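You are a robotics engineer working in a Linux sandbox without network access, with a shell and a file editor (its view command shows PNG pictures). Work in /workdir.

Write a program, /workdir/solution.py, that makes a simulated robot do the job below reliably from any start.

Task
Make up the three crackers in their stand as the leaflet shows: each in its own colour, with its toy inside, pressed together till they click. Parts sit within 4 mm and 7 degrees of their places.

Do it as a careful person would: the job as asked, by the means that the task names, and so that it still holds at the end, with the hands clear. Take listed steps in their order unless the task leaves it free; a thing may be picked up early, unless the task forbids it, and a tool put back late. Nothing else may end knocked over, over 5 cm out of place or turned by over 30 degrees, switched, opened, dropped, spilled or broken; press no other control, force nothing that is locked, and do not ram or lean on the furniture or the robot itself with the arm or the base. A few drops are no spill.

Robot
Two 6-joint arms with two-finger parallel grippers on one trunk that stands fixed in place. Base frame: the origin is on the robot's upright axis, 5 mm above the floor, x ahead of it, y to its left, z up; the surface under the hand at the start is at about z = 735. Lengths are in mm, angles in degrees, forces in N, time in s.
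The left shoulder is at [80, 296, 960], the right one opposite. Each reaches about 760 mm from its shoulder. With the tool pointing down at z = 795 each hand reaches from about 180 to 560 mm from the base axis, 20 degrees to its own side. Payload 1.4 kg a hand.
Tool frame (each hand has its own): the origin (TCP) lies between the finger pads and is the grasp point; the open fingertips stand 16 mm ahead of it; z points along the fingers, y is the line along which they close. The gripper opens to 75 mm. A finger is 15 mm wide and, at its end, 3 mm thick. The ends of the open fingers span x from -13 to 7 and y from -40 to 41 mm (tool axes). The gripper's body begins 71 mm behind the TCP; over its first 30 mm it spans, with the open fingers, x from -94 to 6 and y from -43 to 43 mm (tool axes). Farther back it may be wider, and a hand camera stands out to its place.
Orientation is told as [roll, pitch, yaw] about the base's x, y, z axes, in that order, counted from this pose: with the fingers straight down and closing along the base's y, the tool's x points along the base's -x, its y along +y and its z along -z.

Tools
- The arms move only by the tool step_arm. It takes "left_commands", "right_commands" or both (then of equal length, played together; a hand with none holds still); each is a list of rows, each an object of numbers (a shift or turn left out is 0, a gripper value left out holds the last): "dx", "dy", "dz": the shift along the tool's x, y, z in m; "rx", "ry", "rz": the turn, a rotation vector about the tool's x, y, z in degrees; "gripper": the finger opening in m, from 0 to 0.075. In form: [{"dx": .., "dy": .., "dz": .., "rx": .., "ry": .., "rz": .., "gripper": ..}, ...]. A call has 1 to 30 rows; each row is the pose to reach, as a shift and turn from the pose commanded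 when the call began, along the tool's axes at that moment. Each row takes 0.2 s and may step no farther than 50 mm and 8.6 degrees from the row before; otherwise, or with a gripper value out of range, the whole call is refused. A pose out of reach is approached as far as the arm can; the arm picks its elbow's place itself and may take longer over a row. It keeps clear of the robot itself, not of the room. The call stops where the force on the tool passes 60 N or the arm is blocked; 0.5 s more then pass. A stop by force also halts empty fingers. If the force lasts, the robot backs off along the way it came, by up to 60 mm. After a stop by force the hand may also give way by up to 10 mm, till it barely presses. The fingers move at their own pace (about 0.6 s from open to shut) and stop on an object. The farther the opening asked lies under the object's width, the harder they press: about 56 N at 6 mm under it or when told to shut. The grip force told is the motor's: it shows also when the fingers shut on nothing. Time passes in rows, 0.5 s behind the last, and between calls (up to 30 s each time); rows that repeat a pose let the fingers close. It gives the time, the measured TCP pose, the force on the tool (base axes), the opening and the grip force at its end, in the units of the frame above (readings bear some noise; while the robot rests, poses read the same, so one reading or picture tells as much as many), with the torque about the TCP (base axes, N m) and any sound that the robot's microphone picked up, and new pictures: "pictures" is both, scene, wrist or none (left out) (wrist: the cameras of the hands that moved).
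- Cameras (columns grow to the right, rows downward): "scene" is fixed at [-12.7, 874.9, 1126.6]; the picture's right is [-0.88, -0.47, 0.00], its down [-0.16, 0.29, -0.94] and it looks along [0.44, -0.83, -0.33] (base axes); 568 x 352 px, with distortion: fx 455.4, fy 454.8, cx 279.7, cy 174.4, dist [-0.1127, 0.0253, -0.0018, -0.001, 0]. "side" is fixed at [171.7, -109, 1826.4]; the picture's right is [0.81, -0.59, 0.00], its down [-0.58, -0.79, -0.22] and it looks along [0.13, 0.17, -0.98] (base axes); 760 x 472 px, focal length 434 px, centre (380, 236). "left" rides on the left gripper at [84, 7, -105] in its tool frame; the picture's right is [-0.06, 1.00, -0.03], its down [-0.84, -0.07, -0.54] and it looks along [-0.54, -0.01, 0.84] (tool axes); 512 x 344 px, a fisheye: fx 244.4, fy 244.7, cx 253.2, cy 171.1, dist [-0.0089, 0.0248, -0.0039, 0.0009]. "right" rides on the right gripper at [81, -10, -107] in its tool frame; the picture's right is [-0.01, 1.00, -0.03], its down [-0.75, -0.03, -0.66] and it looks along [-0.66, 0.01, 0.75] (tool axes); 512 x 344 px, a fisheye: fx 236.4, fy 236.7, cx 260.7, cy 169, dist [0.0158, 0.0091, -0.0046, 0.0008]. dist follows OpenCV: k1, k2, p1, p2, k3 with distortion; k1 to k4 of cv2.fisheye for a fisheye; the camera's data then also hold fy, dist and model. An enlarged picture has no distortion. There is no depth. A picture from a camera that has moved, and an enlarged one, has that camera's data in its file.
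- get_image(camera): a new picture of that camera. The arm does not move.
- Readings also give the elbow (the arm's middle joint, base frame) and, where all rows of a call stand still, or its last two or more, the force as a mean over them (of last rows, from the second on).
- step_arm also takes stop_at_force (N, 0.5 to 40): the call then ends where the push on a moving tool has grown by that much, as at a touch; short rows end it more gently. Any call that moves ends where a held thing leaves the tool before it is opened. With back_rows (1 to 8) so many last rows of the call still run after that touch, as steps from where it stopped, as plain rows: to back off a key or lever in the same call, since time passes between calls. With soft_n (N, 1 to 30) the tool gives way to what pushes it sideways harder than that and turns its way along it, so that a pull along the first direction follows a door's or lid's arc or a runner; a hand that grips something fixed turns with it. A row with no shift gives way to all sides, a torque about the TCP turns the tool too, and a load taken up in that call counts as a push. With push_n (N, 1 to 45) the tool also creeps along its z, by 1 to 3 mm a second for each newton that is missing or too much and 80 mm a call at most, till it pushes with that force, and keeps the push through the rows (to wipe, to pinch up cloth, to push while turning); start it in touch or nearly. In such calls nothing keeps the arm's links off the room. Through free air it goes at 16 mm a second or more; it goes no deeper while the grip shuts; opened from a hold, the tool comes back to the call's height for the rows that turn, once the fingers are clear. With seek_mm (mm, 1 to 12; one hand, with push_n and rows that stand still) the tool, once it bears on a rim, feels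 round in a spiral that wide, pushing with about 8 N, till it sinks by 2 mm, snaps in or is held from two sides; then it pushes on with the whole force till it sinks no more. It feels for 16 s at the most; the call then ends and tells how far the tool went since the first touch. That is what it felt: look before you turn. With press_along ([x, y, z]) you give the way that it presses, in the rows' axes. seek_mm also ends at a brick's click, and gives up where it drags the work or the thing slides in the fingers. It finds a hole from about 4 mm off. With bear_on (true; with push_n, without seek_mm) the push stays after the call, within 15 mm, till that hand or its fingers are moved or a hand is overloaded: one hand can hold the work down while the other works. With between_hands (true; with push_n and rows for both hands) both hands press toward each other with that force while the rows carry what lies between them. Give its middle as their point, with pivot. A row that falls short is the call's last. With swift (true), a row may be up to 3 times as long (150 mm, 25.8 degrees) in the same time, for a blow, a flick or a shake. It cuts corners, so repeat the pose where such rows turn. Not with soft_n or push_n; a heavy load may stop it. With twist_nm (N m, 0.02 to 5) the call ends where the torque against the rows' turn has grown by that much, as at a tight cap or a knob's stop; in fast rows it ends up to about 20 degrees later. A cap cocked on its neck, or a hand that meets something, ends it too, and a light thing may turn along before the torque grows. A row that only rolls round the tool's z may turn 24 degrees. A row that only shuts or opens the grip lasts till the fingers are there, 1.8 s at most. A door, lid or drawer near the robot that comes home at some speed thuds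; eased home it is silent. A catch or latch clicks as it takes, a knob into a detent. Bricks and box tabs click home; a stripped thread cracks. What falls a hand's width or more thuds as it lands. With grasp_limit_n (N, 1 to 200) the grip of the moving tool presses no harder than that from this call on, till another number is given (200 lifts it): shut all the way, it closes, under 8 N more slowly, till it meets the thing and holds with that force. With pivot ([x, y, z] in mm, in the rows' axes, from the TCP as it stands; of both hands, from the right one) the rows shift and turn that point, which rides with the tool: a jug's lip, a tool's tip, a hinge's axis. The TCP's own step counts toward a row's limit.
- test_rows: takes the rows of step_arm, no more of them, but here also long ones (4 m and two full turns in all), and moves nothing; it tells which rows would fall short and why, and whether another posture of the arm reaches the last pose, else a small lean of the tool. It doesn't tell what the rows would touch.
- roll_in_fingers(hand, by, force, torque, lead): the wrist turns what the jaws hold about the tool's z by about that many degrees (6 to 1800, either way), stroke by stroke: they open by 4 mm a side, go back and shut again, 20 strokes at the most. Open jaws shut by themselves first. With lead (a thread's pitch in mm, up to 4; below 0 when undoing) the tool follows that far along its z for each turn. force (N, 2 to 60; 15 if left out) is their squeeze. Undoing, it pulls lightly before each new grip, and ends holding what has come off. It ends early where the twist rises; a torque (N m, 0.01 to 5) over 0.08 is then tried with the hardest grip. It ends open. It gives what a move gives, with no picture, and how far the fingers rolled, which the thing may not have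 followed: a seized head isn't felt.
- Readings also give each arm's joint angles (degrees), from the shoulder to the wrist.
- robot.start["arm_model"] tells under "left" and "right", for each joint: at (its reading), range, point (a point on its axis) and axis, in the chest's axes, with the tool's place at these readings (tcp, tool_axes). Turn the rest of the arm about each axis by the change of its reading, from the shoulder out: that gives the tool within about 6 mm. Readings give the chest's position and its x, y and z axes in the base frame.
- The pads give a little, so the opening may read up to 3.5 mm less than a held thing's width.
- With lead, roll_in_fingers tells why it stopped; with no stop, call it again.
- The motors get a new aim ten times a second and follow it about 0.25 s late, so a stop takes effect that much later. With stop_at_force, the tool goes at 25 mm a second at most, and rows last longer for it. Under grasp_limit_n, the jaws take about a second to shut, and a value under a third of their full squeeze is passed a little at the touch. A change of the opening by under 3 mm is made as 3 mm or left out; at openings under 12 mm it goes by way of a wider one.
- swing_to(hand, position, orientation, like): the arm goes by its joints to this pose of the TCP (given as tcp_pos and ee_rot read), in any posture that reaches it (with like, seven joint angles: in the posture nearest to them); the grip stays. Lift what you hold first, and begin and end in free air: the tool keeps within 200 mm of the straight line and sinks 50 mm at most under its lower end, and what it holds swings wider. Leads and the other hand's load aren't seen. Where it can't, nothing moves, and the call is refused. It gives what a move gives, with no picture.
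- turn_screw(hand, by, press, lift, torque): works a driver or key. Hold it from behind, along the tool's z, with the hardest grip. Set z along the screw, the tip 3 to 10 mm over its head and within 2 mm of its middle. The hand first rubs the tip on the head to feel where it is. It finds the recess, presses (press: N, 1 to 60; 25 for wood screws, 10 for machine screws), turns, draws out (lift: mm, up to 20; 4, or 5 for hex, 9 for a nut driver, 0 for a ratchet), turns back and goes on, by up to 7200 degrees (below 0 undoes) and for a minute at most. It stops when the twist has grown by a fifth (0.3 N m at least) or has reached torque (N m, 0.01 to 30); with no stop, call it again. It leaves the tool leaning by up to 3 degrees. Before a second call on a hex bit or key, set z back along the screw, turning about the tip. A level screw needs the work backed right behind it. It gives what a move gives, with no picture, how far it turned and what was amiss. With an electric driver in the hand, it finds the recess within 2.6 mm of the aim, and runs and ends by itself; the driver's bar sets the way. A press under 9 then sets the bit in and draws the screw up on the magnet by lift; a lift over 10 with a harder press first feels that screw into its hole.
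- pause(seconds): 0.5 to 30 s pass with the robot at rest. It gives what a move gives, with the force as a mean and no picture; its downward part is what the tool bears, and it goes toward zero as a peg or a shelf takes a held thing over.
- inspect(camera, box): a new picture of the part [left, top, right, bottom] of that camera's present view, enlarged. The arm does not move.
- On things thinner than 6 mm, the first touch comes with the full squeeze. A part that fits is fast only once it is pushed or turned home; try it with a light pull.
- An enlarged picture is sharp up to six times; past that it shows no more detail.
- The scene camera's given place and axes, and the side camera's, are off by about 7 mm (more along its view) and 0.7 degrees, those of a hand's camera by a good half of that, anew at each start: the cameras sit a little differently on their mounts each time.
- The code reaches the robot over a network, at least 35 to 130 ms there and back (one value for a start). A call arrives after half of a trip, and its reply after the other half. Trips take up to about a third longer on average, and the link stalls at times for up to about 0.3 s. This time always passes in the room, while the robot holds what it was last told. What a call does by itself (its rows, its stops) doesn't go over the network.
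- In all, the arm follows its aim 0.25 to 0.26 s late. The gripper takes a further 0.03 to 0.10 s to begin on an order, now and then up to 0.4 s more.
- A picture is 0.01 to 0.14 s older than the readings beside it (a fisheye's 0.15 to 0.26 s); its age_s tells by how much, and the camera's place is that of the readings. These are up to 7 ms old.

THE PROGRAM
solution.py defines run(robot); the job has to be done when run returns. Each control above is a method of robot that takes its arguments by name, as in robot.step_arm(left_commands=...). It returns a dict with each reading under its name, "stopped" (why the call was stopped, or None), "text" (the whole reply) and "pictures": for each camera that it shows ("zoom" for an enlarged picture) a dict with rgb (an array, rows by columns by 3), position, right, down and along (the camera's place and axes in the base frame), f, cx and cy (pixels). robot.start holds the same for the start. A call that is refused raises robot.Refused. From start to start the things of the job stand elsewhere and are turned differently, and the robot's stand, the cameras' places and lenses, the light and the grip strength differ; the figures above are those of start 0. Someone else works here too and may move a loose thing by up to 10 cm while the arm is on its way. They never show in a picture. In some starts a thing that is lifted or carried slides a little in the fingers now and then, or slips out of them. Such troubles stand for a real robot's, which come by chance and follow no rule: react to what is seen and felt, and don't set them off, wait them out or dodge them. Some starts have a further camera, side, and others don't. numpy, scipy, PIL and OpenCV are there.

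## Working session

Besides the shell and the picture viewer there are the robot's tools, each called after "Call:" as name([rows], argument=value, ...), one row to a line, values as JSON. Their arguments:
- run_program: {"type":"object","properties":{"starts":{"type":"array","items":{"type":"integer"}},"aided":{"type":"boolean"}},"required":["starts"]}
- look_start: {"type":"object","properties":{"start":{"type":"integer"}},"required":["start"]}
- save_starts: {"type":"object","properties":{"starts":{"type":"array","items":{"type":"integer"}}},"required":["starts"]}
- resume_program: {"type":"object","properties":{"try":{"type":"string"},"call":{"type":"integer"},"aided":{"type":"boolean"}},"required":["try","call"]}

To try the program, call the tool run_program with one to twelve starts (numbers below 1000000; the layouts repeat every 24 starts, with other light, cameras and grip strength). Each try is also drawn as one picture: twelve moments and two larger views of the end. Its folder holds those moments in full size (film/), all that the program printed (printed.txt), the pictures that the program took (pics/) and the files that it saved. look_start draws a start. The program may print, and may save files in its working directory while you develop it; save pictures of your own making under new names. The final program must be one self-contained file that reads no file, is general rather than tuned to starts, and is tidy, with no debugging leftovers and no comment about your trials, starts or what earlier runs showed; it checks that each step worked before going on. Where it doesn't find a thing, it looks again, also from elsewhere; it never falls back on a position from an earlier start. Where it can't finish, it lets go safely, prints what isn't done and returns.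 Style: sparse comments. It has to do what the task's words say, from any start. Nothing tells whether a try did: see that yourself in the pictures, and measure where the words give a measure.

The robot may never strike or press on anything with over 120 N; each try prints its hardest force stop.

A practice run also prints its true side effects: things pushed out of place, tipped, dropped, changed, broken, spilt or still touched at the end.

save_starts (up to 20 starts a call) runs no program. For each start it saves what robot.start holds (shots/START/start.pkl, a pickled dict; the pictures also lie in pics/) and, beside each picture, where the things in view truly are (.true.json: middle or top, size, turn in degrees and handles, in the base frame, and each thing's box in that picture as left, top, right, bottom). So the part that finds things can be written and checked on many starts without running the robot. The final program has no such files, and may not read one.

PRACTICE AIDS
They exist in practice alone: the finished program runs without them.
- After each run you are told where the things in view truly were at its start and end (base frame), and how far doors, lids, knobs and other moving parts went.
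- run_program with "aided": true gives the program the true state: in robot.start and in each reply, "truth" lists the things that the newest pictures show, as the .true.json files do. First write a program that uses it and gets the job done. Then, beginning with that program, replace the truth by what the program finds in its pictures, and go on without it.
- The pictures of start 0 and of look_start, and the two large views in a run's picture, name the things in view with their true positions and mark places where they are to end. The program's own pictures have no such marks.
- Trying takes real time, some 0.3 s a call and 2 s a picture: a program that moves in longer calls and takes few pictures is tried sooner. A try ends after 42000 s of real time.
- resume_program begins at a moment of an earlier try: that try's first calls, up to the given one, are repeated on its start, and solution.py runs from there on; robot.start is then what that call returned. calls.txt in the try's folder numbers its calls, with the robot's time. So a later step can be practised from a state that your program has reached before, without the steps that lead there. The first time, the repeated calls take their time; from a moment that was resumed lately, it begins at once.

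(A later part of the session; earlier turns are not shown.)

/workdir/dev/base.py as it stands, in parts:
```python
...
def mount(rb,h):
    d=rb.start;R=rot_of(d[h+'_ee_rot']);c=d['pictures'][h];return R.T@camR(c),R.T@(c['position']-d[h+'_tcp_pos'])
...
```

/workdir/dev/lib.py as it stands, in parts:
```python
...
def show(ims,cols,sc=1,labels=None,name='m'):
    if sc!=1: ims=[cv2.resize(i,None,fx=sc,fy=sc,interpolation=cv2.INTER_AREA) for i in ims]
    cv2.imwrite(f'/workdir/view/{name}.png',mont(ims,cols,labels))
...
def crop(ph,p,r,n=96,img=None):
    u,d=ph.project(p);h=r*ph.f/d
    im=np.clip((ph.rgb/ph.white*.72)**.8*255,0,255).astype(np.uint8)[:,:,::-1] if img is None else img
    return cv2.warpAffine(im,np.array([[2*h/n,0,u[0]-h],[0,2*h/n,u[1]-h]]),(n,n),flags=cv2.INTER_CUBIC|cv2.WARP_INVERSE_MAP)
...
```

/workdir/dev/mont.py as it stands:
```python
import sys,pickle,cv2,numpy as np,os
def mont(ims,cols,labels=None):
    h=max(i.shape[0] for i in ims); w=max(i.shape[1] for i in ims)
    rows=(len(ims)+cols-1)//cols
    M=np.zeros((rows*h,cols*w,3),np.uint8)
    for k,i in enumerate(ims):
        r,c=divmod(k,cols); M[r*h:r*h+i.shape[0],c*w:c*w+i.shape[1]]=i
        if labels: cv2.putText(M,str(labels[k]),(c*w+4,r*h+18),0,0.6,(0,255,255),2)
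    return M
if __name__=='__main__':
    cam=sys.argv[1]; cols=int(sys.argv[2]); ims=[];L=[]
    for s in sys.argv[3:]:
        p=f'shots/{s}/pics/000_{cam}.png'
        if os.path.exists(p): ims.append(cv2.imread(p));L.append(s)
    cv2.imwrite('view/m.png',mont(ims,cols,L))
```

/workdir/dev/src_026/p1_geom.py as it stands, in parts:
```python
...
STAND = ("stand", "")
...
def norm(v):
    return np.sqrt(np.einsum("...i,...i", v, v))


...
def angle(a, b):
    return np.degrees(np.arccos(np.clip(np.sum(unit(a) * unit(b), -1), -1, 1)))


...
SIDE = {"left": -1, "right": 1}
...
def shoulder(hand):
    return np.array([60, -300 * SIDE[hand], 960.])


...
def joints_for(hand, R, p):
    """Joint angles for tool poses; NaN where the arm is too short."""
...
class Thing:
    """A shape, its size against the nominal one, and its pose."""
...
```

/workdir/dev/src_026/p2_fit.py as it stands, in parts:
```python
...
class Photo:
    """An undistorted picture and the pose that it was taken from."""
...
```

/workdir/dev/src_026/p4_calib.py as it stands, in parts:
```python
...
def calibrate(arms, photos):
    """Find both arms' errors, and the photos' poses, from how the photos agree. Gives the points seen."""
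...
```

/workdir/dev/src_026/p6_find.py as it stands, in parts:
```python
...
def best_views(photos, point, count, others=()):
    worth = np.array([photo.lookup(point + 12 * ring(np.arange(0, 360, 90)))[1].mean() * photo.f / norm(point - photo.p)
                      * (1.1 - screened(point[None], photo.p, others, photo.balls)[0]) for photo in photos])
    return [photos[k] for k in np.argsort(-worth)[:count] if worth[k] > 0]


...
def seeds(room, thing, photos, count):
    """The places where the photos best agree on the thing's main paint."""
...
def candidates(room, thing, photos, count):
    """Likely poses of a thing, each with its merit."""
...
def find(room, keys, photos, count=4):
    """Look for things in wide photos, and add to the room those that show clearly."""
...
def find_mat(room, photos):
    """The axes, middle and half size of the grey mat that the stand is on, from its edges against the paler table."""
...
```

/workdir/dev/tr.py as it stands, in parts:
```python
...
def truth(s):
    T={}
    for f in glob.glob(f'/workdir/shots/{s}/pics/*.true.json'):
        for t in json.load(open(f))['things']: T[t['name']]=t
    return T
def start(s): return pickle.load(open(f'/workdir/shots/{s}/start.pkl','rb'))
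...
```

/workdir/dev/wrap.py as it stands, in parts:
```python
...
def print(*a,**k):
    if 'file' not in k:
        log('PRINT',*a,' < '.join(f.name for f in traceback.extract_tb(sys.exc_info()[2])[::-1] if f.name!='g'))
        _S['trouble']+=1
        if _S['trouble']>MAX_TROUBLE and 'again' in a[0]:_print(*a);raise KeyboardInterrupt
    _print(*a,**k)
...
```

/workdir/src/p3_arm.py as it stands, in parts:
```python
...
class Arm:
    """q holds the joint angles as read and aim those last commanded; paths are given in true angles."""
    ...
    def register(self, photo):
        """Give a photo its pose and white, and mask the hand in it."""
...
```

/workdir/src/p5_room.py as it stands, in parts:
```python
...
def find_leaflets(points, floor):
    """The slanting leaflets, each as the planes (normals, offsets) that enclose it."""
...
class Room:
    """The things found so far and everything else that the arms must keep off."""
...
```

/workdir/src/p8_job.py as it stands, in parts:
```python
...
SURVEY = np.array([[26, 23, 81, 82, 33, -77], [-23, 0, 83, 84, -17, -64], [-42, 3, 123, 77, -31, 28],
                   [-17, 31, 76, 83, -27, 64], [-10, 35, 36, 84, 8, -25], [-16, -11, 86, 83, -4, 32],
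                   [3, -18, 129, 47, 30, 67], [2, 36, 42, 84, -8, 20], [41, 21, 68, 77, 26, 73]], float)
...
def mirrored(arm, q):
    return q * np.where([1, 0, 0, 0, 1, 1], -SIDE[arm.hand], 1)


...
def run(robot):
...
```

```bash
cd /workdir && cat dev/wrap.py && cat dev/mock.py && cat dev/reach.py && cat dev/ed.py && cat mk.sh res.sh
```

```text
# ---------------------------------------------------------------- dev wrapper
import time,pickle,sys,traceback
np.set_printoptions(precision=1,suppress=True,linewidth=200)
_S=dict(n=0,calls=0,t=0,ph=0,T={},job=None,trouble=0)
_LOG=open('log.txt','w')
def log(*a): print(f"[{_S['calls']} {_S['t']:.0f}s]",*a,file=_LOG,flush=True)
def tname(kind,c): return 'cracker stand' if kind=='stand' else {'red':'wooden die','green':'little brass bell','blue':'toy toadstool'}[c] if kind=='toy' else f'{c} cracker {kind}'
class _Robot:
    def __init__(s,r): s.r=r;s.start=r.start;s.Refused=r.Refused
    def __getattr__(s,n):
        def f(**k):
            _S['calls']+=1
            try:o=getattr(s.r,n)(**k)
            except s.Refused as e:log('REFUSED',n,e);raise
            _S['t']=o.get('t',_S['t'])
            for t in o.get('truth') or []:_S['T'][t['name']]=t
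            for c in COLOURS:
                t,u=(next((x for x in o.get('truth') or [] if x['name']==tname(k,c)),None) for k in('toy','foot'))
                if t and u and _S['job'] and ('toy',c) in _S['job'].done:
                    d=np.r_[np.array(t['centre'][:2])-u['centre'][:2],t['tilt']/2]
                    if c not in _S or norm(d-_S[c])>1.5:_S[c]=d;log('TOY',c,d)
            for l in o['text'].split('\n'):
                if n in('step_arm','swing_to') and not re.match('(t|left_|right_|chest|heard|left joints|right joints)',l) and (h:=re.sub(r'[-\d.]+','',l)) and _S.setdefault(h,0)<4:_S[h]+=1;log('TEXT',l[:300])
            if o.get('stopped'):log('STOPPED',o['stopped'])
            for l in o['text'].split('\n'):
                if any(w in l for w in('click','thud','sound','crack ','heard')):log('SOUND',l[:150])
            return o
        return f
def _overlay(ph,things,others):
    im=ph.rgb[:,:,::-1].copy()
    for t in things:
        P,_,d,w=find_edges(t,ph,1,[o for o in others if o.key!=t.key])
        for u,k in zip(ph.project(P)[0],((w>.2)&(abs(d)<.45)).any(1)): cv2.circle(im,tuple(np.round(u).astype(int).tolist()),2,(255,255,0) if k else (255,0,255),-1)
    return im
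def _keep(ph):
    if not hasattr(ph,'id'):
        _S['ph']+=1;ph.id=_S['ph'];cv2.imwrite(f'p{ph.id:03d}.png',np.dstack([ph.rgb[:,:,::-1],ph.free*np.uint8(55)+np.uint8(200)]))
    return dict(id=ph.id,f=ph.f,centre=ph.centre,R=ph.R,p=ph.p.copy(),white=ph.white,balls=ph.balls)
def _t(t): return (t.kind,t.colour,t.size,t.R,t.p.copy())
_FITS=[]
Arm.force=property(lambda s:np.array(s.reply.get(s.hand+"_mean force",s.reply[s.hand+"_wrist_force"])))
_fit=fit
def fit(thing,photos,others=(),*a,**k):
    others=list(others);r=_fit(thing,photos,others,*a,**k);who=sys._getframe(1).f_code.co_name
    if who!='judge' or photos[0].f>400:
        _FITS.append((who,_t(thing),[_keep(p) for p in photos],[_t(o) for o in others],a,k,_t(r),r.support))
        log(f'   fit#{len(_FITS)-1} {who} {thing} n{len(photos)} s{r.support:.2f} d{r.p-thing.p} a{norm(turn_of(twist_between(thing,r))):.1f} tilt{angle(r.axis,Z):.1f}')
    return r
def _true(key):
    T=_S['T'];b=('stand','') if key[0]=='foot' else ('tube' if key[0]=='crown' else 'foot',key[1])
    if tname(*key) in T and tname(*b) in T:
        t,u=T[tname(*key)],T[tname(*b)];d=np.array(t['centre'])-u['centre'];s=_S['job'].room.size
        if key[0]=='foot':d=d-spin(Z,u['yaw'])@[(COLOURS.index(key[1])-1)*88*s,6*s,0]
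        d[2]-=s*{'foot':31,'toy':33+shape_of(*key).height/2,'tube':65.7,'crown':65.7}[key[0]];return f"TRUE {d} tilt {t['tilt']} base {u['centre']} {u['tilt']}"
    return ''
def _wrap(cls,name,before=None,after=None):
    f=getattr(cls,name)
    def g(s,*a,**k):
        if before:before(s,*a,**k)
        r=f(s,*a,**k)
        if after:after(s,r,*a,**k)
        return r
    setattr(cls,name,g)
def _dump():
    pickle.dump(_FITS,open('fits.pkl','wb'))
def _state(s,photos=()):
    r=s.room;_S['n']+=1
    pickle.dump(dict(things=[_t(t) for t in r.things.values()],room={k:v for k,v in vars(r).items() if k not in('arms','things')},done=set(s.done),clicked=set(s.clicked),click_force=s.click_force,photos=[_keep(p) for p in photos],
        arms=[{k:(_t(v) if k=='held' and v else v) for k,v in vars(a).items() if k not in('robot','reply','lens')} for a in s.arms]),open(f'state{_S["n"]:02d}.pkl','wb'));_dump();return f'state{_S["n"]}'
def _things(s,*a,**k): log('THINGS',' | '.join(f'{t} {t.p.round()} t{angle(t.axis,Z):.0f} m{t.merit:.2f}' for t in s.room.things.values() if t.key not in s.done),'size %.3f floor %.1f'%(s.room.size,s.room.floor),'done',len(s.done))
_wrap(Job,'search',lambda s,p,*a,**k:log('SEARCH',_state(s,p)),_things)
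def _step(s):
    log('STEP',_state(s))
    if _S['t']>2700:raise KeyboardInterrupt
_wrap(Job,'step',_step)
_wrap(Job,'grasp',lambda s,p:log('== GRASP',p.thing,p.arm.hand,'cost %.1f'%p.cost,'final',p.final,'lean %.0f'%angle(p.R[:,2],-Z),'open %.0f'%p.opening),lambda s,r,p:log('  grasped',r,'gap',p.arm.gap,'of %.1f'%(2*p.thing.radius),p.arm.force))
_wrap(Job,'sight',None,lambda s,r,arm,*a:log('  sight',np.array(offset(arm.load,r)),arm.load.p-r.p,_true(r.key),'lean %.0f'%angle(arm.pose[0][:,2],-Z),'watch',(w:=s.watcher) and np.array([norm(v:=w.camera(w.joints)[1]-r.p),90-angle(v,Z),(heading(v)-heading(arm.camera(arm.joints)[1]-r.p))%180]).round()))
_wrap(Job,'ease_down',None,lambda s,r,arm,g,h:log('  ease %.1f'%h,np.array(offset(arm.load,g)),'out %.1f'%((underside(arm.load)-underside(g))[:2]@unit((g.p-shoulder(arm.hand))[:2])),'F',arm.force))
_wrap(Arm,'press',None,lambda s,r,R,p,pt,F,**k:log('  press %.0f'%F,s.pose[1]-p,'tilt %.1f'%norm(turn_of(s.pose[0]@R.T)),'F',s.force,'gap',s.gap))
_wrap(Job,'check',None,lambda s,r,arm,g,*a:log('  CHECK',g,g.key in s.done,'clicked',g.key in s.clicked,_true(g.key)))
_wrap(Job,'set_down',lambda s,arm,rest=None:log('  SET DOWN',rest and rest.p,_state(s)))
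_wrap(Job,'tamp',lambda s,t:log('== TAMP',t))
_wrap(Job,'press_home',lambda s,arm,*a:log('  tamping',arm.hand,'lean %.0f'%angle(arm.pose[0][:,2],-Z),arm.q))
_wrap(Job,'measure',None,lambda s,r,*a:sys._getframe(2).f_code.co_name=='check' and log('  final',np.array(offset(*r))))
_wrap(Arm,'take_up',lambda s:_S['calls']>2 and log('RESYNC',s.hand,s.aim-s.q,s.q,[f.name for f in traceback.extract_stack()[::-1][3:9] if f.name!='g']))
_wrap(Job,'touch',None,lambda s,r,arm,t,R,tip:log('  touched',(top_of(r)-arm.pose[1])@arm.pose[0]-tip))
_print=print
def print(*a,**k):
    if 'file' not in k:
        log('PRINT',*a,' < '.join(f.name for f in traceback.extract_tb(sys.exc_info()[2])[::-1] if f.name!='g'))
        _S['trouble']+=1
        if _S['trouble']>MAX_TROUBLE and 'again' in a[0]:_print(*a);raise KeyboardInterrupt
    _print(*a,**k)
_run=run
MAX_TROUBLE=6
def run(robot):
    t0=time.time();_wrap(Job,'__init__',None,lambda s,*a:_S.update(job=s))
    try:_run(_Robot(robot))
    except BaseException:log(traceback.format_exc());_print(traceback.format_exc()[-80:])
    _dump();log('END real %.0f cpu %.0f'%(time.time()-t0,time.process_time()))
import lib
from lib import *
import tr,traceback,collections
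from t_plan import wedge
class Mock:
    class Refused(Exception):pass
    def __init__(s,n):
        s.start=tr.start(n);s.d={k:v for k,v in s.start.items() if k!='pictures'};s.d['stopped']=None;s.n=0;s.ph=0;s.t=0
        s.P={h:(Rotation.from_euler('xyz',s.d[h+'_ee_rot'],degrees=True).as_matrix()@DOWN,np.array(s.d[h+'_tcp_pos'])) for h in SIDE}
    def swing_to(s,**k):return dict(s.d)
    def step_arm(s,**k):
        s.n+=1;h='left' if 'left_commands' in k else 'right';rows=k[h+'_commands'];r=rows[-1];R,p=s.P[h];s.t+=.6+.2*len(rows)
        R,p=s.P[h]=R@turn([r['rx'],r['ry'],r['rz']]),p+R@[r['dx'],r['dy'],r['dz']]*1000;a=joints_for(h,R,p);g=SIDE[h]
        s.d.update({h+'_tcp_pos':p,h+'_ee_rot':Rotation.from_matrix(R@DOWN).as_euler('xyz',degrees=True),h+'_joint angles':[g*a[0],a[1],0,a[2],a[3],90+g*a[4],g*a[5]],'text':''})
        if 'gripper' in r:s.d[h+'_finger_gap']=r['gripper']*1000 or (44 if k.get('grasp_limit_n',0)>SQUEEZE['toy'] else 20)
        return dict(s.d)
    def inspect(s,**k):
        s.ph+=1;return {'pictures':{'zoom':dict(rgb=np.zeros((32,32,3),np.uint8),f=20,cx=16,cy=16,right=X,down=Y,along=Z,position=X)}}
def ffit(t,*a,**k):t=t.at(t.R,t.p);t.support=t.merit=.9;return t
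lib.fit=lib.judge=ffit;lib.FRICTION*=.01
def press(s,*a,**k):s.sounds.add('click')
Arm.press=press
def truth(n):
    if n==12:return cached(36)[3]
    return tr.truth(n)
def setup(n):
    if ':' in n:
        run,k=n.split(':');old,_=state(run,int(k));rb=Mock(0);job=Job(rb);job.done=old.done;job.room.__dict__.update({k:v for k,v in vars(old.room).items() if k!='arms'});job.park(*job.arms);return rb,job
    n=int(n)
    T=truth(n);rb=Mock(n if n!=12 else 0);job=Job(rb);room=job.room;b=T['cracker board']
    room.floor=b['foot_top_z'][1];room.mat=spin(Z,b['yaw'])[:2,:2],np.array(b['centre'][:2]),np.array(b['size'][:2])/2
    room.leaflets=[wedge(T['cracker leaflet'],room.floor)] if 'cracker leaflet' in T else []
    for k in KEYS:
        t=tthings(T,*k)[int(os.environ.get('FLIP',0))*-1];room.add(t);room.size=t.size
    return rb,job
if __name__=='__main__':
  for n in sys.argv[1:]:
    rb,job=setup(n);t0=time.time();out=[]
    G=job.grasp;S=job.sight
    def grasp(p):out.append(f'{p.thing.colour[0]}{p.thing.kind[:2]}{p.cost:.0f}'+'*'*(not p.final));return G(p)
    def sight(a):
        if not job.watcher:out[-1]+='!'
        return S(a)
    H=job.press_home
    def ph(a,t):
        out[-1]+='T'*int(norm((jacobian(a.hand,a.joints,top_of(t))[:,2]*36*57.3/STIFFNESS)[3:])/10);return H(a,t)
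    job.grasp=grasp;job.sight=sight;job.press_home=ph
    sg=min(job.room.clearance(a,placed(hand_balls(a,75),*a.forward(np.linspace(u,v,12)))).min() for a in job.arms[:0] for u,v in zip(mirrored(a,SURVEY),mirrored(a,SURVEY)[1:])) if 0 else 0
    RT=job.room.route
    def route(a,g,o):
        try:return RT(a,g,o)
        except Trouble:
            out.append("NOWAY");del job.room.route;pickle.dump((job.room,a,g,o),open(f"/tmp/noway{n}.pkl","wb"));raise
    job.room.route=route
    try:
        for _ in range(32):
            if len(job.done)<12:job.step();job.park(*job.arms)
    except Exception as e:out.append(traceback.format_exc()[-500:] if not isinstance(e,Trouble) else str(e)+str([f.name for f in traceback.extract_tb(e.__traceback__)][1:]))
    print(n,len(job.done),'cpu %.0f calls %d t %.0f'%(time.time()-t0,rb.n,rb.t),' '.join(out),flush=True)
from mock import *
rb,job=setup('19');room=job.room;job.park(*job.arms)
for k in PARTS:
    del room.things[k]
room.leaflets=[];room.things[STAND].p[0]=900
for kind in sys.argv[1:]:
  print(kind)
  for x in (150,170,185,200,215,230,250):
    row=[]
    for y in (0,-100,-200,-290,-380,-460,-540):
        s=''
        for yaw in (0,45,90,135):
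            t=Thing(kind,'green',1.04,spin(Z,yaw)@spin(X,90),np.array([x,y,room.floor+23.]))
            g=grips(t);c=min(Options(room,a,t,*g[:2],least=GRAZING).cost.min() for a in room.arms);s+='#' if np.isfinite(c) else '.'
        row.append(s)
    print(x,*row,flush=True)
class F:
    def __init__(s,n):
        import glob;s.f=glob.glob(f'/workdir/src/p{n}_*.py')[0] if isinstance(n,int) else '/workdir/'+n;s.s=open(s.f).read()
    def __enter__(s):return s
    def __exit__(s,e,*a):
        if not e:open(s.f,'w').write(s.s)
    def r(s,a,b):
        assert a in s.s,a;s.s=s.s.replace(a,b)
    def cut(s,a,b,new):
        i=s.s.index(a);j=s.s.index(b,i+1) if b else len(s.s);s.s=s.s[:i]+new+s.s[j:]
#!/bin/bash
cd /workdir; cat src/p*.py $@ > solution.py; python -m py_compile solution.py && rm -rf __pycache__
#!/bin/bash
# res.sh RUN STATE [extra files]: dev solution that goes on from a saved state
cd /workdir; run=$1; n=$2; shift 2
python - $run $n <<'P' > /tmp/resume.py
import sys,base64,re
run,n=sys.argv[1],int(sys.argv[2]);b=base64.b64encode(open(f'runs/{run}/state{n:02d}.pkl','rb').read())
call=re.search(rf'\[(\d+) \d+s\] STEP state{n}\n',open(f'runs/{run}/log.txt').read()).group(1);print('call',call,file=sys.stderr)
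print(f'''
import base64
_S['calls']={call}
def _init(s,robot):
    d=pickle.loads(base64.b64decode({b}));s.robot=robot;s.setbacks=(Trouble,robot.Refused);s.watcher=None;s.arms=[]
    for v in d['arms']:
        a=Arm.__new__(Arm);a.__dict__.update(v);a.robot=robot;a.errors=np.vstack([a.errors,np.zeros((2,6))])[:7];a.lens=robot.get_image(camera=a.hand)['pictures'][a.hand];a.reply=robot.start;s.arms.append(a)
    s.room=Room(s.arms);s.room.__dict__.update(d['room']);[s.room.add(Thing(*t)) for t in d['things']];s.done=d['done']
    s.clicked=d.get('clicked',set());s.sounds=s.arms[0].sounds=s.arms[1].sounds=set();s.click_force=d.get('click_force',12);s.doubts=dict.fromkeys(PARTS,0)
Job.__init__=_init;Job.first_survey=lambda s:None
''')
P
./mk.sh dev/wrap.py /tmp/resume.py $@
```

```bash
cd /workdir && ls runs | tail -15 && for s in 210 211 220; do cat runs/027_start$s/printed.txt | head -30; done; ls runs/027_start220 | head; cat dev/lib.py
```

```text
026_start88
026_start89
027_start210
027_start211
027_start212
027_start213
027_start214
027_start215
027_start216
027_start217
027_start218
027_start219
027_start220
027_start221
028_start219
Looking again: the red foot is not where it was.
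Looking again: the left arm was stopped: stopped in row 7 (left hand): the held thing left the tool; the commanded pose is now the measured one.
Looking again: a tube is nowhere to be seen.
Looking again: a tube is nowhere to be seen.
Looking again: a tube is nowhere to be seen.
Looking again: a tube is nowhere to be seen.
Looking again: a tube is nowhere to be seen.
Giving up: a tube is nowhere to be seen.
Not done: the red tube is not in place; the red crown is not in place; the green crown is not in place; the blue crown is not in place.
Looking again: the left arm cannot reach there.
Looking again: the left arm cannot reach there.
Looking again: the right arm was stopped: stopped in row 7 (right hand): the held thing left the tool; the commanded pose is now the measured one.
Looking again: neither hand can take the green crown.
Looking again: neither hand can take the green crown.
Looking again: neither hand can take the green crown.
Looking again: neither hand can take the green crown.
Looking again: neither hand can take the green crown.
Giving up: neither hand can take the green crown.
Not done: the green crown is not in place.
Looking again: a crown is nowhere to be seen.
Looking again: the right arm was stopped: stopped in row 18 (right hand): the held thing left the tool; the commanded pose is now the measured one.
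Looking again: a crown is nowhere to be seen.
Looking again: a crown is nowhere to be seen.
Looking again: a crown is nowhere to be seen.
Giving up: a crown is nowhere to be seen.
Not done: the green crown is not in place; the blue crown is not in place.
calls.txt
film
film.png
pics
printed.txt
solution.py
import os;os.environ["OPENBLAS_NUM_THREADS"]="1"
import glob,sys,pickle,os,time
for _f in sorted(glob.glob('/workdir/src/p*.py')): exec(compile(open(_f).read(),_f,'exec'))
from mont import mont
np.set_printoptions(precision=2,suppress=True,linewidth=170)
def draw(ph,things,span=None,others=()):
    im=np.clip((ph.rgb/ph.white*.72)**.8*255,0,255).astype(np.uint8)[:,:,::-1].copy()
    im[~ph.free]=im[~ph.free]//2+[60,0,60]
    for t in things:
        P,N,d,w=find_edges(t,ph,span or 1,[o for o in others if o is not t])
        for u,k in zip(ph.project(P)[0],((w>.2)&(abs(d)<.45*(span or 1))).any(1)): cv2.circle(im,tuple(np.round(u).astype(int).tolist()),2,(255,255,0) if k else (255,0,255),-1)
    return im
def show(ims,cols,sc=1,labels=None,name='m'):
    if sc!=1: ims=[cv2.resize(i,None,fx=sc,fy=sc,interpolation=cv2.INTER_AREA) for i in ims]
    cv2.imwrite(f'/workdir/view/{name}.png',mont(ims,cols,labels))
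class Replay:
    def __init__(s,run): s.L=pickle.load(open(f'/workdir/runs/{run}/log.pkl','rb'));s.start=s.L[0][2]
    def inspect(s,**k): return s.cur
def replay(run):
    rb=Replay(run);arms=[Arm(rb,h,set()) for h in SIDE];P=[];T={}
    for n,k,o in rb.L:
        for t in o.get('truth') or []:T.setdefault(t['name'],t)
        if 'left_tcp_pos' in o:
            for a in arms:a.read(o)
        if n=='inspect' and k['camera'] in SIDE:
            rb.cur=o;ph=arms[k['camera']=='right'].photo(k['box']);ph.box=k['box'];P.append(ph)
    return arms,P,T
S6=[0,1,2,3,5,6,7,8,9,10,11,36]
def tname(kind,c): return 'cracker stand' if kind=='stand' else {'red':'wooden die','green':'little brass bell','blue':'toy toadstool'}[c] if kind=='toy' else f'{c} cracker {kind}'
KEYS=[('stand','')]+[(k,c) for k in('foot','toy','tube','crown') for c in COLOURS]
def tthings(T,k,c):
    t=T.get(tname(k,c));s=T['cracker stand']['size'][0]/260
    return [] if t is None else [Thing(k,c,s,spin(Z,t['yaw'])@spin(X,g*t['tilt']),np.array(t['centre'],float)) for g in((1,-1) if t['tilt'] else (1,))]
def cached(s):
    arms,P,T,pts=pickle.load(open(f'/tmp/c{s}.pkl','rb'));R,t=pickle.load(open(f'/tmp/al{s}.pkl','rb'));W=[p for p in P if p.box==WIDE_VIEW]
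    for a in arms:a.white=find_white([p for p in W if p.arm is a])
    for p in P:p.white=p.arm.white
    true=lambda k:[x.at(R.T@x.R,(x.p-t)@R) for x in tthings(T,*k)]
    return arms,P,W,T,pts,true
def crop(ph,p,r,n=96,img=None):
    u,d=ph.project(p);h=r*ph.f/d
    im=np.clip((ph.rgb/ph.white*.72)**.8*255,0,255).astype(np.uint8)[:,:,::-1] if img is None else img
    return cv2.warpAffine(im,np.array([[2*h/n,0,u[0]-h],[0,2*h/n,u[1]-h]]),(n,n),flags=cv2.INTER_CUBIC|cv2.WARP_INVERSE_MAP)
def mk(t): return Thing(*t)
def mkph(run,d):
    im=cv2.imread(f'/workdir/runs/{run}/p{d["id"]:03d}.png',-1);p=Photo.__new__(Photo);p.rgb=im[:,:,2::-1].copy();p.free=im[:,:,3]>230;p.__dict__.update(d);return p
def fits(run): return pickle.load(open(f'/workdir/runs/{run}/fits.pkl','rb'))
def getfit(run,i,F=None):
    who,t,P,O,a,k,r,s=(F or fits(run))[i];r=mk(r);r.support=s;return who,mk(t),[mkph(run,p) for p in P],[mk(o) for o in O],a,k,r
def state(run,n):
    d=pickle.load(open(f'/workdir/runs/{run}/state{n:02d}.pkl','rb'));arms=[]
    for v in d['arms']:a=Arm.__new__(Arm);a.__dict__.update(v);a.held=a.held and mk(a.held);a.errors=np.vstack([a.errors,np.zeros((2,6))])[:7];arms.append(a)
    room=Room(arms);room.__dict__.update(d['room']);[room.add(mk(t)) for t in d['things']];job=Job.__new__(Job);job.arms,job.room,job.done=arms,room,d['done'];job.clicked=d.get('clicked',set());job.sounds=set();job.click_force=12;job.doubts=dict.fromkeys(PARTS,0);job.watcher=None
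    return job,[mkph(run,p) for p in d['photos']]
def survey(run):
    A,P=pickle.load(open(f'/workdir/runs/{run}/survey.pkl','rb'));arms=[];photos=[]
    for v in A:a=Arm.__new__(Arm);a.__dict__.update(v);arms.append(a)
    for v in P:p=Photo.__new__(Photo);p.__dict__.update(v);p.arm=arms[v['arm']=='right'];photos.append(p)
    return arms,photos
def first_photos(run):
    import json
    job,_=state(run,1);arms=job.arms;photos=[];last={}
    for a in arms:a.errors=USUAL_ERRORS.copy();a.white=np.full(3,180,np.float32);a.strain=np.zeros(6)
    for i,f in enumerate(sorted(glob.glob(f'/workdir/runs/{run}/pics/0??_zoom.json'))[:18]):
        d=json.load(open(f));d['rgb']=cv2.imread(f[:-4]+'png')[:,:,::-1].copy();ph=Photo(d);a=arms[i%2]
        R=ph.R@a.mount[0].T;ph.q=joints_for(a.hand,R,ph.p-R@a.mount[1]);ph.slack=-np.sign(ph.q[0]-last.get(a.hand,-10 if a.hand=='left' else -20));last[a.hand]=ph.q[0]
        ph.arm,ph.gap=a,74.9;a.register(ph);photos.append(ph)
    return arms,photos
```

Call:
save_starts(starts=[210,211,219,220])

```text
shots/210: start.pkl, pics/000_scene.true.json, pics/000_right.true.json, pics/000_left.true.json, pics/000_side.true.json
shots/211: start.pkl, pics/000_scene.true.json, pics/000_right.true.json, pics/000_left.true.json, pics/000_side.true.json
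shots/219: start.pkl, pics/000_scene.true.json, pics/000_right.true.json, pics/000_left.true.json, pics/000_side.true.json
shots/220: start.pkl, pics/000_scene.true.json, pics/000_right.true.json, pics/000_left.true.json, pics/000_side.true.json
```

```bash
cd /workdir && cat dev/tr.py | head -30; ls runs/027_start220/pics | wc -l; grep -c inspect runs/027_start220/calls.txt; grep inspect runs/027_start220/calls.txt | head -3; cat runs/027_start220/pics/001_zoom.json | head -c 600; cat dev/pc.py
```

```text
import json,glob,pickle,os
def truth(s):
    T={}
    for f in glob.glob(f'/workdir/shots/{s}/pics/*.true.json'):
        for t in json.load(open(f))['things']: T[t['name']]=t
    return T
def start(s): return pickle.load(open(f'/workdir/shots/{s}/start.pkl','rb'))
def starts(): return sorted(int(x) for x in os.listdir('/workdir/shots') if os.path.exists(f'/workdir/shots/{x}/start.pkl'))
754
373
5 6.1 s inspect
8 10.7 s inspect
11 14.7 s inspect
"""pc.py RUN T0 T1 [step]: the program's pictures between two robot times"""
import sys,glob,cv2,numpy as np
run,t0,t1=sys.argv[1],float(sys.argv[2]),float(sys.argv[3]);st=int(sys.argv[4]) if len(sys.argv)>4 else 1
C=[l.split() for l in open(f'/workdir/runs/{run}/calls.txt') if 'inspect' in l]
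P=sorted(glob.glob(f'/workdir/runs/{run}/pics/*_zoom.png'),key=lambda f:int(f.split('/')[-1].split('_')[0]))
S=[(c,p) for c,p in zip(C,P) if t0<=float(c[1])<=t1][::st];print(len(C),len(P),len(S));ims=[]
n=210 if len(S)>15 else 256 if len(S)>3 else 640 if len(S)<3 else 426;cols=1280//n
for c,p in S:
    im=cv2.resize(cv2.imread(p),(n,n),interpolation=cv2.INTER_AREA);cv2.putText(im,f'{c[0]} {c[1]}',(2,14),0,.5,(0,255,255),2);ims.append(im)
while len(ims)%cols:ims.append(0*ims[0])
cv2.imwrite('/workdir/view/m.png',np.vstack([np.hstack(ims[i:i+cols]) for i in range(0,len(ims),cols)]))cat: runs/027_start220/pics/001_zoom.json: No such file or directory
```

```bash
cd /workdir/dev && cat > clean.py <<'E'
"""rebuild arms, room and wide photos of a clean run (needs shots/START)"""
import lib
from lib import *
import tr,json
class R0:
    def __init__(s,n):s.start=tr.start(n)
def load(run):
    n=int(run.split('start')[1]);cache=f'/tmp/clean_{run}.pkl'
    C=[l.split() for l in open(f'/workdir/runs/{run}/calls.txt') if 'inspect' in l]
    Fs=sorted(glob.glob(f'/workdir/runs/{run}/pics/*_zoom.json'),key=lambda f:int(f.split('/')[-1].split('_')[0]))
    rb=R0(n);arms=[Arm(rb,h,set()) for h in SIDE];room=Room(arms)
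    if os.path.exists(cache):room=pickle.load(open(cache,'rb'));arms=room.arms
    photos=[];last={}
    for c,f in zip(C,Fs):
        d=json.load(open(f));d['rgb']=cv2.imread(f[:-4]+'png')[:,:,::-1].copy();ph=Photo(d);ph.t=float(c[1]);best=[]
        for a in arms:
            R=ph.R@a.mount[0].T;q=joints_for(a.hand,R,ph.p-R@a.mount[1]);best.append((norm(ph.p-shoulder(a.hand))+1e4*np.isnan(q).any()-1e3*(abs(mirrored(a,SURVEY)-q).max(1).min()<5),a,q))
        _,a,ph.q=min(best,key=lambda b:b[0]) if 'camera' not in d else [b for b in best if b[1].hand==d['camera']][0]
        if np.isnan(ph.q).any():continue
        ph.slack=-np.sign(ph.q[0]-last.get(a.hand,-10 if a.hand=='left' else -20));last[a.hand]=ph.q[0]
        ph.arm,ph.gap=a,74.9;a.register(ph);ph.wide=ph.rgb.shape[1]>1.3*ph.rgb.shape[0];photos.append(ph)
    if not os.path.exists(cache):
        P=photos[:18];points=calibrate(arms,P);room.leaflets=find_leaflets(points,room.floor);find(room,[STAND],P)
        stand=room.things[STAND];room.size,room.floor=stand.size,stand.p[2]-stand.height/2
        room.mat,room.leaflets=find_mat(room,P),find_leaflets(points,room.floor)
        for a in arms:a.robot=None
        pickle.dump(room,open(cache,'wb'));return load(run)
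    return room,photos
if __name__=='__main__':
    room,photos=load(sys.argv[1]);print(room.things[STAND].p,room.mat,room.floor,[round(p.t) for p in photos if p.wide])
E
cat $(ls ../runs/027_start220/pics/*zoom.json | head -1) | head -c 700; echo; time python clean.py 027_start220; python - <<'E'
import tr
for k,v in tr.truth(220).items():print(k,v['centre'],v.get('tilt'),v.get('yaw'),v['size'])
E
```

```text
{"position": [420.0, 327.5, 1147.6], "right": [-0.985, -0.1597, -0.0661], "down": [-0.1662, 0.9803, 0.1066], "along": [0.0476, 0.116, -0.9921], "f": 236.6, "cx": 255.6, "cy": 341.5, "age_s": 0.204}
[397.97 -14.52 761.44] (array([[-0.11, -0.99],
       [ 0.99, -0.11]]), array([451.95,  44.15]), array([357.5, 135. ])) 750.8941788480911 []
cracker stand [397.0, -14.0, 758.0] 0 32.0 [273.0, 88.0, 21.0]
red cracker foot [553.0, 147.0, 782.0] 0 -71.0 [47.0, 47.0, 69.0]
wooden die [474.0, -134.0, 759.0] 0 171.0 [22.0, 22.0, 22.0]
green cracker foot [279.0, 131.0, 774.0] 0 -141.0 [47.0, 47.0, 69.0]
little brass bell [426.0, -149.0, 762.0] 0 -87.0 [26.0, 26.0, 29.0]
blue cracker foot [309.0, 274.0, 782.0] 0 136.0 [47.0, 47.0, 69.0]
toy toadstool [586.0, -213.0, 762.0] 0 -69.0 [26.0, 26.0, 28.0]
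red cracker tube [613.0, 356.0, 763.0] 90 147.0 [47.0, 46.0, 89.0]
red cracker crown [454.0, -218.0, 771.0] 90 -115.0 [47.0, 47.0, 69.0]
green cracker tube [521.0, 239.0, 771.0] 90 70.0 [47.0, 46.0, 89.0]
green cracker crown [497.0, -443.0, 763.0] 90 102.0 [47.0, 47.0, 69.0]
blue cracker tube [345.0, 332.0, 771.0] 90 -99.0 [47.0, 46.0, 89.0]
blue cracker crown [559.0, -323.0, 763.0] 90 -88.0 [47.0, 47.0, 69.0]
cracker board [451.0, 45.0, 743.0] 0 -84.0 [714.0, 269.0, 9.0]
beeswax candle [622.0, -383.0, 757.0] 90 -82.0 [19.0, 19.0, 89.0]
brass candle cup [669.0, -432.0, 763.0] 105 -11.0 [36.0, 36.0, 31.0]
real	0m30.181s
user	0m28.428s
sys	0m2.145s
```

```bash
cd /workdir/dev && sed -i 's/ph.wide=ph.rgb.shape\[1\]>1.3\*ph.rgb.shape\[0\]/ph.wide=ph.f<260 and ph.rgb.shape[:2]==(photos[0].rgb.shape[:2] if photos else ph.rgb.shape[:2])/' clean.py && cat > t220.py <<'E'
from clean import *
room,photos=load('027_start220');print(photos[0].rgb.shape,[(round(p.t),p.arm.hand[0]) for p in photos if p.wide])
P=photos[:18]
for c in ('green','blue'):
    t=Thing('crown',c,room.size);print(c,seeds(room,t,P,10))
    for g in candidates(room,t,P,4):print('  ',g.p,round(angle(g.axis,Z)),'s%.2f m%.2f'%(g.support,g.merit))
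ims=[]
for p in ([497,-443,765],[559,-323,765]):
    p=np.array(p,float);ims+=[crop(v,p,110,200) for v in best_views(P,p,6)]
show(ims,6)
E
python t220.py
```

```text
(512, 512, 3) [(6, 'l'), (11, 'r'), (15, 'l'), (19, 'r'), (24, 'l'), (29, 'r'), (32, 'l'), (34, 'r'), (40, 'l'), (45, 'r'), (49, 'l'), (52, 'r'), (55, 'l'), (57, 'r'), (61, 'l'), (64, 'r'), (67, 'l'), (70, 'r'), (1314, 'l'), (1318, 'l'), (1324, 'l'), (1326, 'l'), (1331, 'l'), (1335, 'l'), (1338, 'l'), (1341, 'l'), (1344, 'l'), (1352, 'r'), (1356, 'r'), (1361, 'r'), (1366, 'r'), (1369, 'r'), (1372, 'r'), (1375, 'r'), (1378, 'r'), (1447, 'l'), (1452, 'l'), (1457, 'l'), (1459, 'l'), (1464, 'l'), (1468, 'l'), (1470, 'l'), (1474, 'l'), (1477, 'l'), (1481, 'l'), (1485, 'l'), (1490, 'l'), (1494, 'l'), (1498, 'l'), (1501, 'l'), (1510, 'r'), (1514, 'r'), (1520, 'r'), (1524, 'r'), (1528, 'r'), (1530, 'r'), (1534, 'r'), (1537, 'r'), (1541, 'r'), (1545, 'r'), (1549, 'r'), (1554, 'r'), (1561, 'r'), (1564, 'r'), (1644, 'l'), (1648, 'l'), (1653, 'l'), (1656, 'l'), (1660, 'l'), (1664, 'l'), (1666, 'l'), (1670, 'l'), (1673, 'l'), (1678, 'l'), (1681, 'l'), (1685, 'l'), (1690, 'l'), (1695, 'l'), (1698, 'l'), (1709, 'r'), (1713, 'r'), (1718, 'r'), (1723, 'r'), (1727, 'r'), (1729, 'r'), (1733, 'r'), (1736, 'r'), (1742, 'r'), (1746, 'r'), (1750, 'r'), (1756, 'r'), (1763, 'r'), (1772, 'r'), (1845, 'l'), (1849, 'l'), (1854, 'l'), (1857, 'l'), (1862, 'l'), (1865, 'l'), (1868, 'l'), (1871, 'l'), (1874, 'l'), (1879, 'l'), (1882, 'l'), (1887, 'l'), (1892, 'l'), (1898, 'l'), (1901, 'l'), (1911, 'r'), (1915, 'r'), (1921, 'r'), (1926, 'r'), (1929, 'r'), (1932, 'r'), (1935, 'r'), (1938, 'r'), (1943, 'r'), (1947, 'r'), (1950, 'r'), (1955, 'r'), (1958, 'r'), (1964, 'r'), (2041, 'l'), (2045, 'l'), (2050, 'l'), (2053, 'l'), (2058, 'l'), (2061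, 'l'), (2064, 'l'), (2067, 'l'), (2070, 'l'), (2075, 'l'), (2078, 'l'), (2083, 'l'), (2089, 'l'), (2093, 'l'), (2100, 'l'), (2111, 'r'), (2116, 'r'), (2121, 'r'), (2126, 'r'), (2129, 'r'), (2132, 'r'), (2135, 'r'), (2138, 'r'), (2143, 'r'), (2148, 'r'), (2155, 'r'), (2160, 'r'), (2166, 'r'), (2175, 'r')]
green [[ 530.    235.    775.89]
 [ 280.    145.    766.89]
 [ 505.   -440.    766.89]
 [ 405.    -50.    796.98]
 [ 735.   -610.    766.89]
 [ 365.    325.    775.89]
 [ 805.   -760.    766.89]
 [ 810.   -715.    766.89]
 [ 585.   -325.    766.89]
 [ 590.    330.    766.89]]
   [279.18 129.8  776.08] 179 s0.47 m0.14
   [262.56 145.57 757.14] 97 s0.21 m0.05
   [529.01 235.99 780.44] 44 s0.19 m0.04
   [519.51 240.51 770.22] 99 s0.21 m0.04
   [554.62 228.04 760.76] 18 s0.12 m0.02
   [384.96 -52.54 788.39] 93 s0.10 m0.02
   [598.75 334.06 779.06] 2 s0.11 m0.01
   [405.52 -68.   806.99] 122 s0.10 m0.01
   [609.62 319.49 756.07] 76 s0.11 m0.01
   [404.36 -37.01 801.37] 15 s0.06 m0.01
   [595.66 346.09 771.48] 38 s0.09 m0.01
blue [[ 365.    325.    775.89]
 [ 585.   -325.    766.89]
 [ 305.    290.    775.89]
 [ 480.     10.    796.98]]
   [309.02 273.37 784.82] 179 s0.53 m0.17
   [ 559.56 -323.96  767.21] 91 s0.33 m0.11
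   [341.56 331.25 774.43] 88 s0.28 m0.06
   [314.59 303.87 777.35] 79 s0.13 m0.03
   [ 549.06 -327.99  786.04] 127 s0.12 m0.02
   [334.64 331.73 770.85] 38 s0.11 m0.02
   [449.57  35.3  817.16] 128 s0.09 m0.01
   [475.1   26.64 791.72] 80 s0.09 m0.01
   [340.72 330.57 790.89] 11 s0.14 m0.01
```

View /workdir/view/m.png

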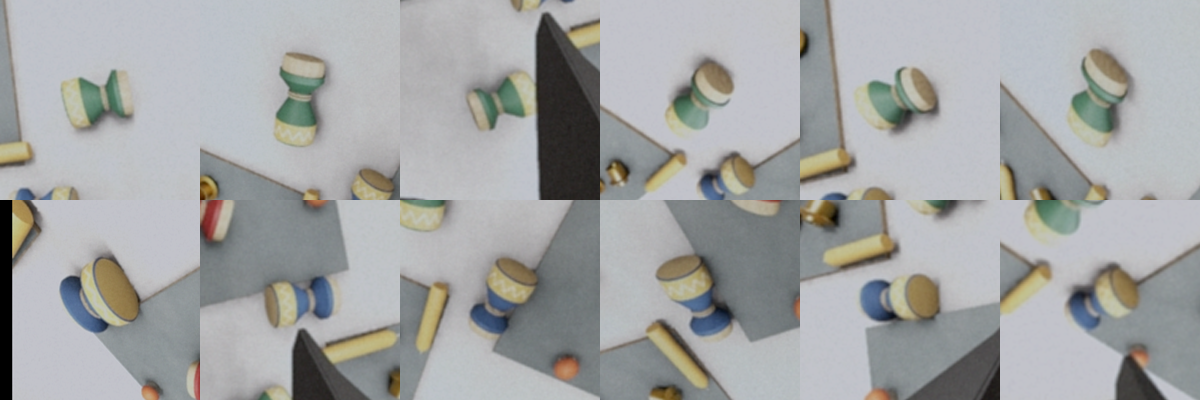

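```bash
cd /workdir && cat src/p2_fit.py && grep -n "def find_white" -A12 src/p4_calib.py
```

```text
# ---------------------------------------------------------------- pictures

# hue and its spread, least and most saturation
PAINTS = np.array([(357, 12, .35, 1), (140, 25, .28, 1), (218, 14, .35, 1), (41, 11, .42, 1), (35, 12, .2, .7),
                   (30, 16, .22, .9), (40, 12, .5, 1), (21, 8, .5, 1), (32, 16, .18, .9)])


def step_up(x):
    return .5 + .5 * np.tanh(x)


def likeness(rgb):
    """How well white-balanced colours match each paint, 0 to 1."""
    flat = np.ascontiguousarray(rgb, np.float32).reshape(-1, 1, 3)
    hue, saturation, value = cv2.cvtColor(flat, cv2.COLOR_RGB2HSV).transpose(2, 0, 1)
    saturation = saturation * value / (value + .04)
    centre, spread, least, most = PAINTS.T.astype(np.float32)
    glare = np.clip((value - .9) * 3, 0, 1)
    off = (((hue - centre + 180) % 360 - 180) / (spread + 12 * glare * (saturation < .3))) ** 2
    match = step_up((saturation * (1 + glare * (least < .25)) - least) * 14) * step_up((most - saturation) * 14 + 2) / (1 + .3 * off * off)
    ivory = step_up((.38 - saturation) * 14) * step_up((value - .13) * 20)
    return np.hstack([match, ivory, step_up((.8 - value) * 6), ivory * 0]).reshape(rgb.shape[:-1] + (-1,))


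class Photo:
    """An undistorted picture and the pose that it was taken from."""
    balls = ()

    def __init__(self, picture):
        self.rgb, self.f = picture["rgb"], picture["f"]
        self.centre = np.array([picture["cx"], picture["cy"]]) - .5
        self.R, self.p = camera_pose(picture)
        self.white = np.full(3, 180, np.float32)
        self.free = np.ones(self.rgb.shape[:2], bool)

    def paints(self):
        """The likeness of each pixel to each paint, 0 to 255. Only small round spots count as dark."""
        scale = min(1, 300 / self.f)
        smooth = cv2.GaussianBlur(cv2.resize(self.rgb / self.white, None, None, scale, scale, cv2.INTER_AREA), (0, 0), .7)
        match, shade = likeness(smooth), np.log(smooth.mean(2) + .1)
        radii = np.round(np.hypot(*np.mgrid[-5:6, -5:6]))
        rings = np.max([cv2.erode(shade, np.uint8(radii == radius)) for radius in (2, 3, 4, 5)], 0)
        spots = np.clip((rings - shade - .025) * 20, 0, 1) * (rings > cv2.blur(shade, (31, 31)) - .2)
        spots = np.maximum(spots, .7 * cv2.dilate(spots, np.uint8(radii <= 1)))
        match[..., DARK] = spots * likeness(cv2.blur(smooth, (5, 5)))[..., IVORY]
        match[..., IVORY] *= (1 - match[..., DARK] ** 2) * step_up((shade - cv2.blur(shade, (9, 9))) * 20 + .6)
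        return cv2.resize(np.uint8(match * 255), self.free.shape[::-1])

    def project(self, points):
        v = (points - self.p) @ self.R
        return v[..., :2] / np.maximum(v[..., 2:], 1) * self.f + self.centre, v[..., 2]

    def rays(self, pixels):
        """Directions in the camera's axes."""
        v = (pixels - self.centre) / self.f
        return unit(np.concatenate([v, np.ones(v.shape[:-1] + (1,))], -1))

    def lookup(self, points):
        """Rows and columns of points, and whether the picture shows them clear of the hand."""
        pixels, depth = self.project(points)
        cells = np.round(pixels).astype(int)
        kept = np.clip(cells, 2, np.array(self.free.shape[::-1]) - 3)
        index = kept[..., 1], kept[..., 0]
        return index, (kept == cells).all(-1) & (depth > 20) & self.free[index]

    def colours(self, pixels):
        return cv2.remap(self.rgb.astype(np.float32), pixels.astype(np.float32), None, cv2.INTER_LINEAR,
                         borderMode=cv2.BORDER_REPLICATE) / self.white


def camera_pose(picture):
    u, _, vt = np.linalg.svd(np.c_[picture["right"], picture["down"], picture["along"]])
    return u @ vt, np.array(picture["position"], float)


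def screened(points, eye, things, balls=()):
    """Which points are hidden from the eye by any of the things or balls."""
    rays, lengths = unit(points - eye), norm(points - eye)
    hidden = np.zeros(len(points), bool)
    if len(balls):
        centres = balls[:, :3] - eye
        along = np.clip(rays @ centres.T, 0, lengths[:, None] - 2)
        hidden = (norm(rays[:, None] * along[..., None] - centres) < balls[:, 3] + 1.5).any(1)
    for thing in things:
        along = rays @ (thing.p - eye)
        near = np.flatnonzero((norm(eye + rays * along[:, None] - thing.p) < thing.reach + 1) & ~hidden)
        if len(near):
            depths = np.minimum(along[near, None] + np.arange(-thing.reach, thing.reach, 2), lengths[near, None] - 2)
            hidden[near] = thing.distance(eye + rays[near, None] * depths[..., None]).min(1) < .3
    return hidden


def find_edges(thing, photo, span, others):
    """Search across the expected outline. Gives its points and directions, and the best three offsets and strengths."""
    points, across, behind, ahead = thing.shape.outline(thing.local(photo.p))
    points, across = thing.world(points), across @ thing.R.T
    shown = photo.lookup(points)[1] & ~screened(points, photo.p, others, photo.balls)
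    points, across, behind, ahead = points[shown], across[shown], behind[shown], ahead[shown]
    if not shown.any():
        return points, across, np.zeros((0, 3)), np.zeros((0, 3))
    pixel = 1 / np.median(norm(photo.project(points + across)[0] - photo.project(points)[0]))
    step = max(.6 * pixel, span / 45)
    offsets = np.arange(-int(span / step) - 6, int(span / step) + 7) * step
    colours = photo.colours(photo.project(points[:, None] + across[:, None] * offsets[:, None])[0])
    slope = norm(ndimage.gaussian_filter1d(np.sqrt(colours + .01), 1.3, axis=1, order=1))
    match, rows = likeness(ndimage.uniform_filter1d(colours, 3, axis=1)), np.arange(len(points))[:, None]
    gloom = np.clip((.3 - ndimage.uniform_filter1d(colours, 3, axis=1).max(2)) * 4, 0, .6)
    a, b = (np.maximum(match[rows[:, 0], :, paint], gloom) for paint in (behind, ahead))
    plain = np.where(np.isin(np.minimum(behind, ahead), BOLD), .8, .4 * (np.minimum(behind, ahead) != IVORY))[:, None]
    a, b = np.where(behind[:, None] == AIR, 1 - plain * b, a), np.where(ahead[:, None] == AIR, 1 - plain * a, b)
    low, mid, high = slope[:, 3:-5], slope[:, 4:-4], slope[:, 5:-3]
    strength = (a[:, :-8] + .08) * (b[:, 8:] + .08) * mid ** 2 / (mid ** 2 + .016 ** 2) * (mid >= low) * (mid > high)
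    best = np.argsort(-strength)[:, :3]
    low, mid, high = low[rows, best], mid[rows, best], high[rows, best]
    found = offsets[best + 4] + step * np.clip(.5 * (high - low) / (2 * mid - low - high + 1e-9), -.5, .5)
    return points, across, found, np.minimum(strength[rows, best] * 1.5, 1)


def fit(thing, photos, others=(), spans=(8, 4, 1.5), loose=(20,) * 6, axes=np.eye(3), sizing=1e-3, noise=.15):
    """Refine a pose on its edges. loose is the spread allowed along and about the axes, sizing that in per cent of size.
    The result's support is the share of its visible outline that the photos bear out."""
    thing, moved, rng = thing.at(thing.R, thing.p), np.zeros(7), np.random.default_rng(0)
    basis = block_diag(axes, axes, 1)
    prior = basis @ np.diag(np.r_[loose, sizing] ** -2.) @ basis.T
    for span in spans:
        points, across, found, strength = map(np.concatenate, zip(*(find_edges(thing, p, span, others) for p in photos)))
        if len(points) < 20:
            thing.support = 0.
            break
        arm = points - thing.p
        J = np.c_[across, np.radians(np.cross(arm, across)), (arm * across).sum(1) / 100]

        def solve(weight, offsets):
            return np.linalg.solve((J.T * weight[:, None]) @ J + prior, ((weight * offsets) @ J - prior @ moved)[..., None])[..., 0]

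        def match(changes, scale):
            fits = strength / (1 + ((found - (changes @ J.T)[..., None]) / scale) ** 2) ** 1.5
            return fits.max(2), found[np.arange(len(J)), fits.argmax(2)]

        drawn = strength * rng.random((60,) + strength.shape) ** 2
        chosen = rng.random(drawn.shape[:2]) < 12 * strength[:, 0] / (strength[:, 0].sum() + 1e-9)
        chosen[0] = False
        changes = solve(chosen / (span / 4) ** 2, found[np.arange(len(J)), drawn.argmax(2)])
        changes[0] = 0
        for scale in np.geomspace(max(span / 4, noise), max(span / 14, noise * 1.5), 6):
            weight, offsets = match(changes, scale)
            changes = solve(weight / (3 * scale) ** 2, offsets)
        weight, offsets = match(changes, scale)
        best = (weight.sum(1) - 2 * ((moved + changes) @ prior * (moved + changes)).sum(1)).argmax()
        change = changes[best]
        moved += change
        thing.p, thing.R, thing.size = thing.p + change[:3], turn(change[3:6]) @ thing.R, thing.size * (1 + change[6] / 100)
        thing.support = np.mean(((abs(found - (J @ change)[:, None]) < 3 * noise) & (strength > .2)).any(1))
    return thing


def find_white(photos):
    """One camera's colour for white, from the pale parts of the table."""
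    spots = lattice(np.arange(280, 700, 12), np.arange(-600, 600, 12), [745])
    colours = np.vstack([photo.rgb[index][shown] for photo in photos for index, shown in [photo.lookup(spots)]]) + 1.
    tints = colours / np.median(colours / colours.mean(1)[:, None], 0)
    pale = colours[tints.min(1) > .8 * tints.max(1)]
    sound = pale[pale.max(1) <= max(248, np.median(pale.max(1)))]
    white = sound[sound.mean(1) >= np.percentile(sound.mean(1), 65)].mean(0)
    return np.float32(white / white.mean() * np.percentile(pale.mean(1), 85))
```

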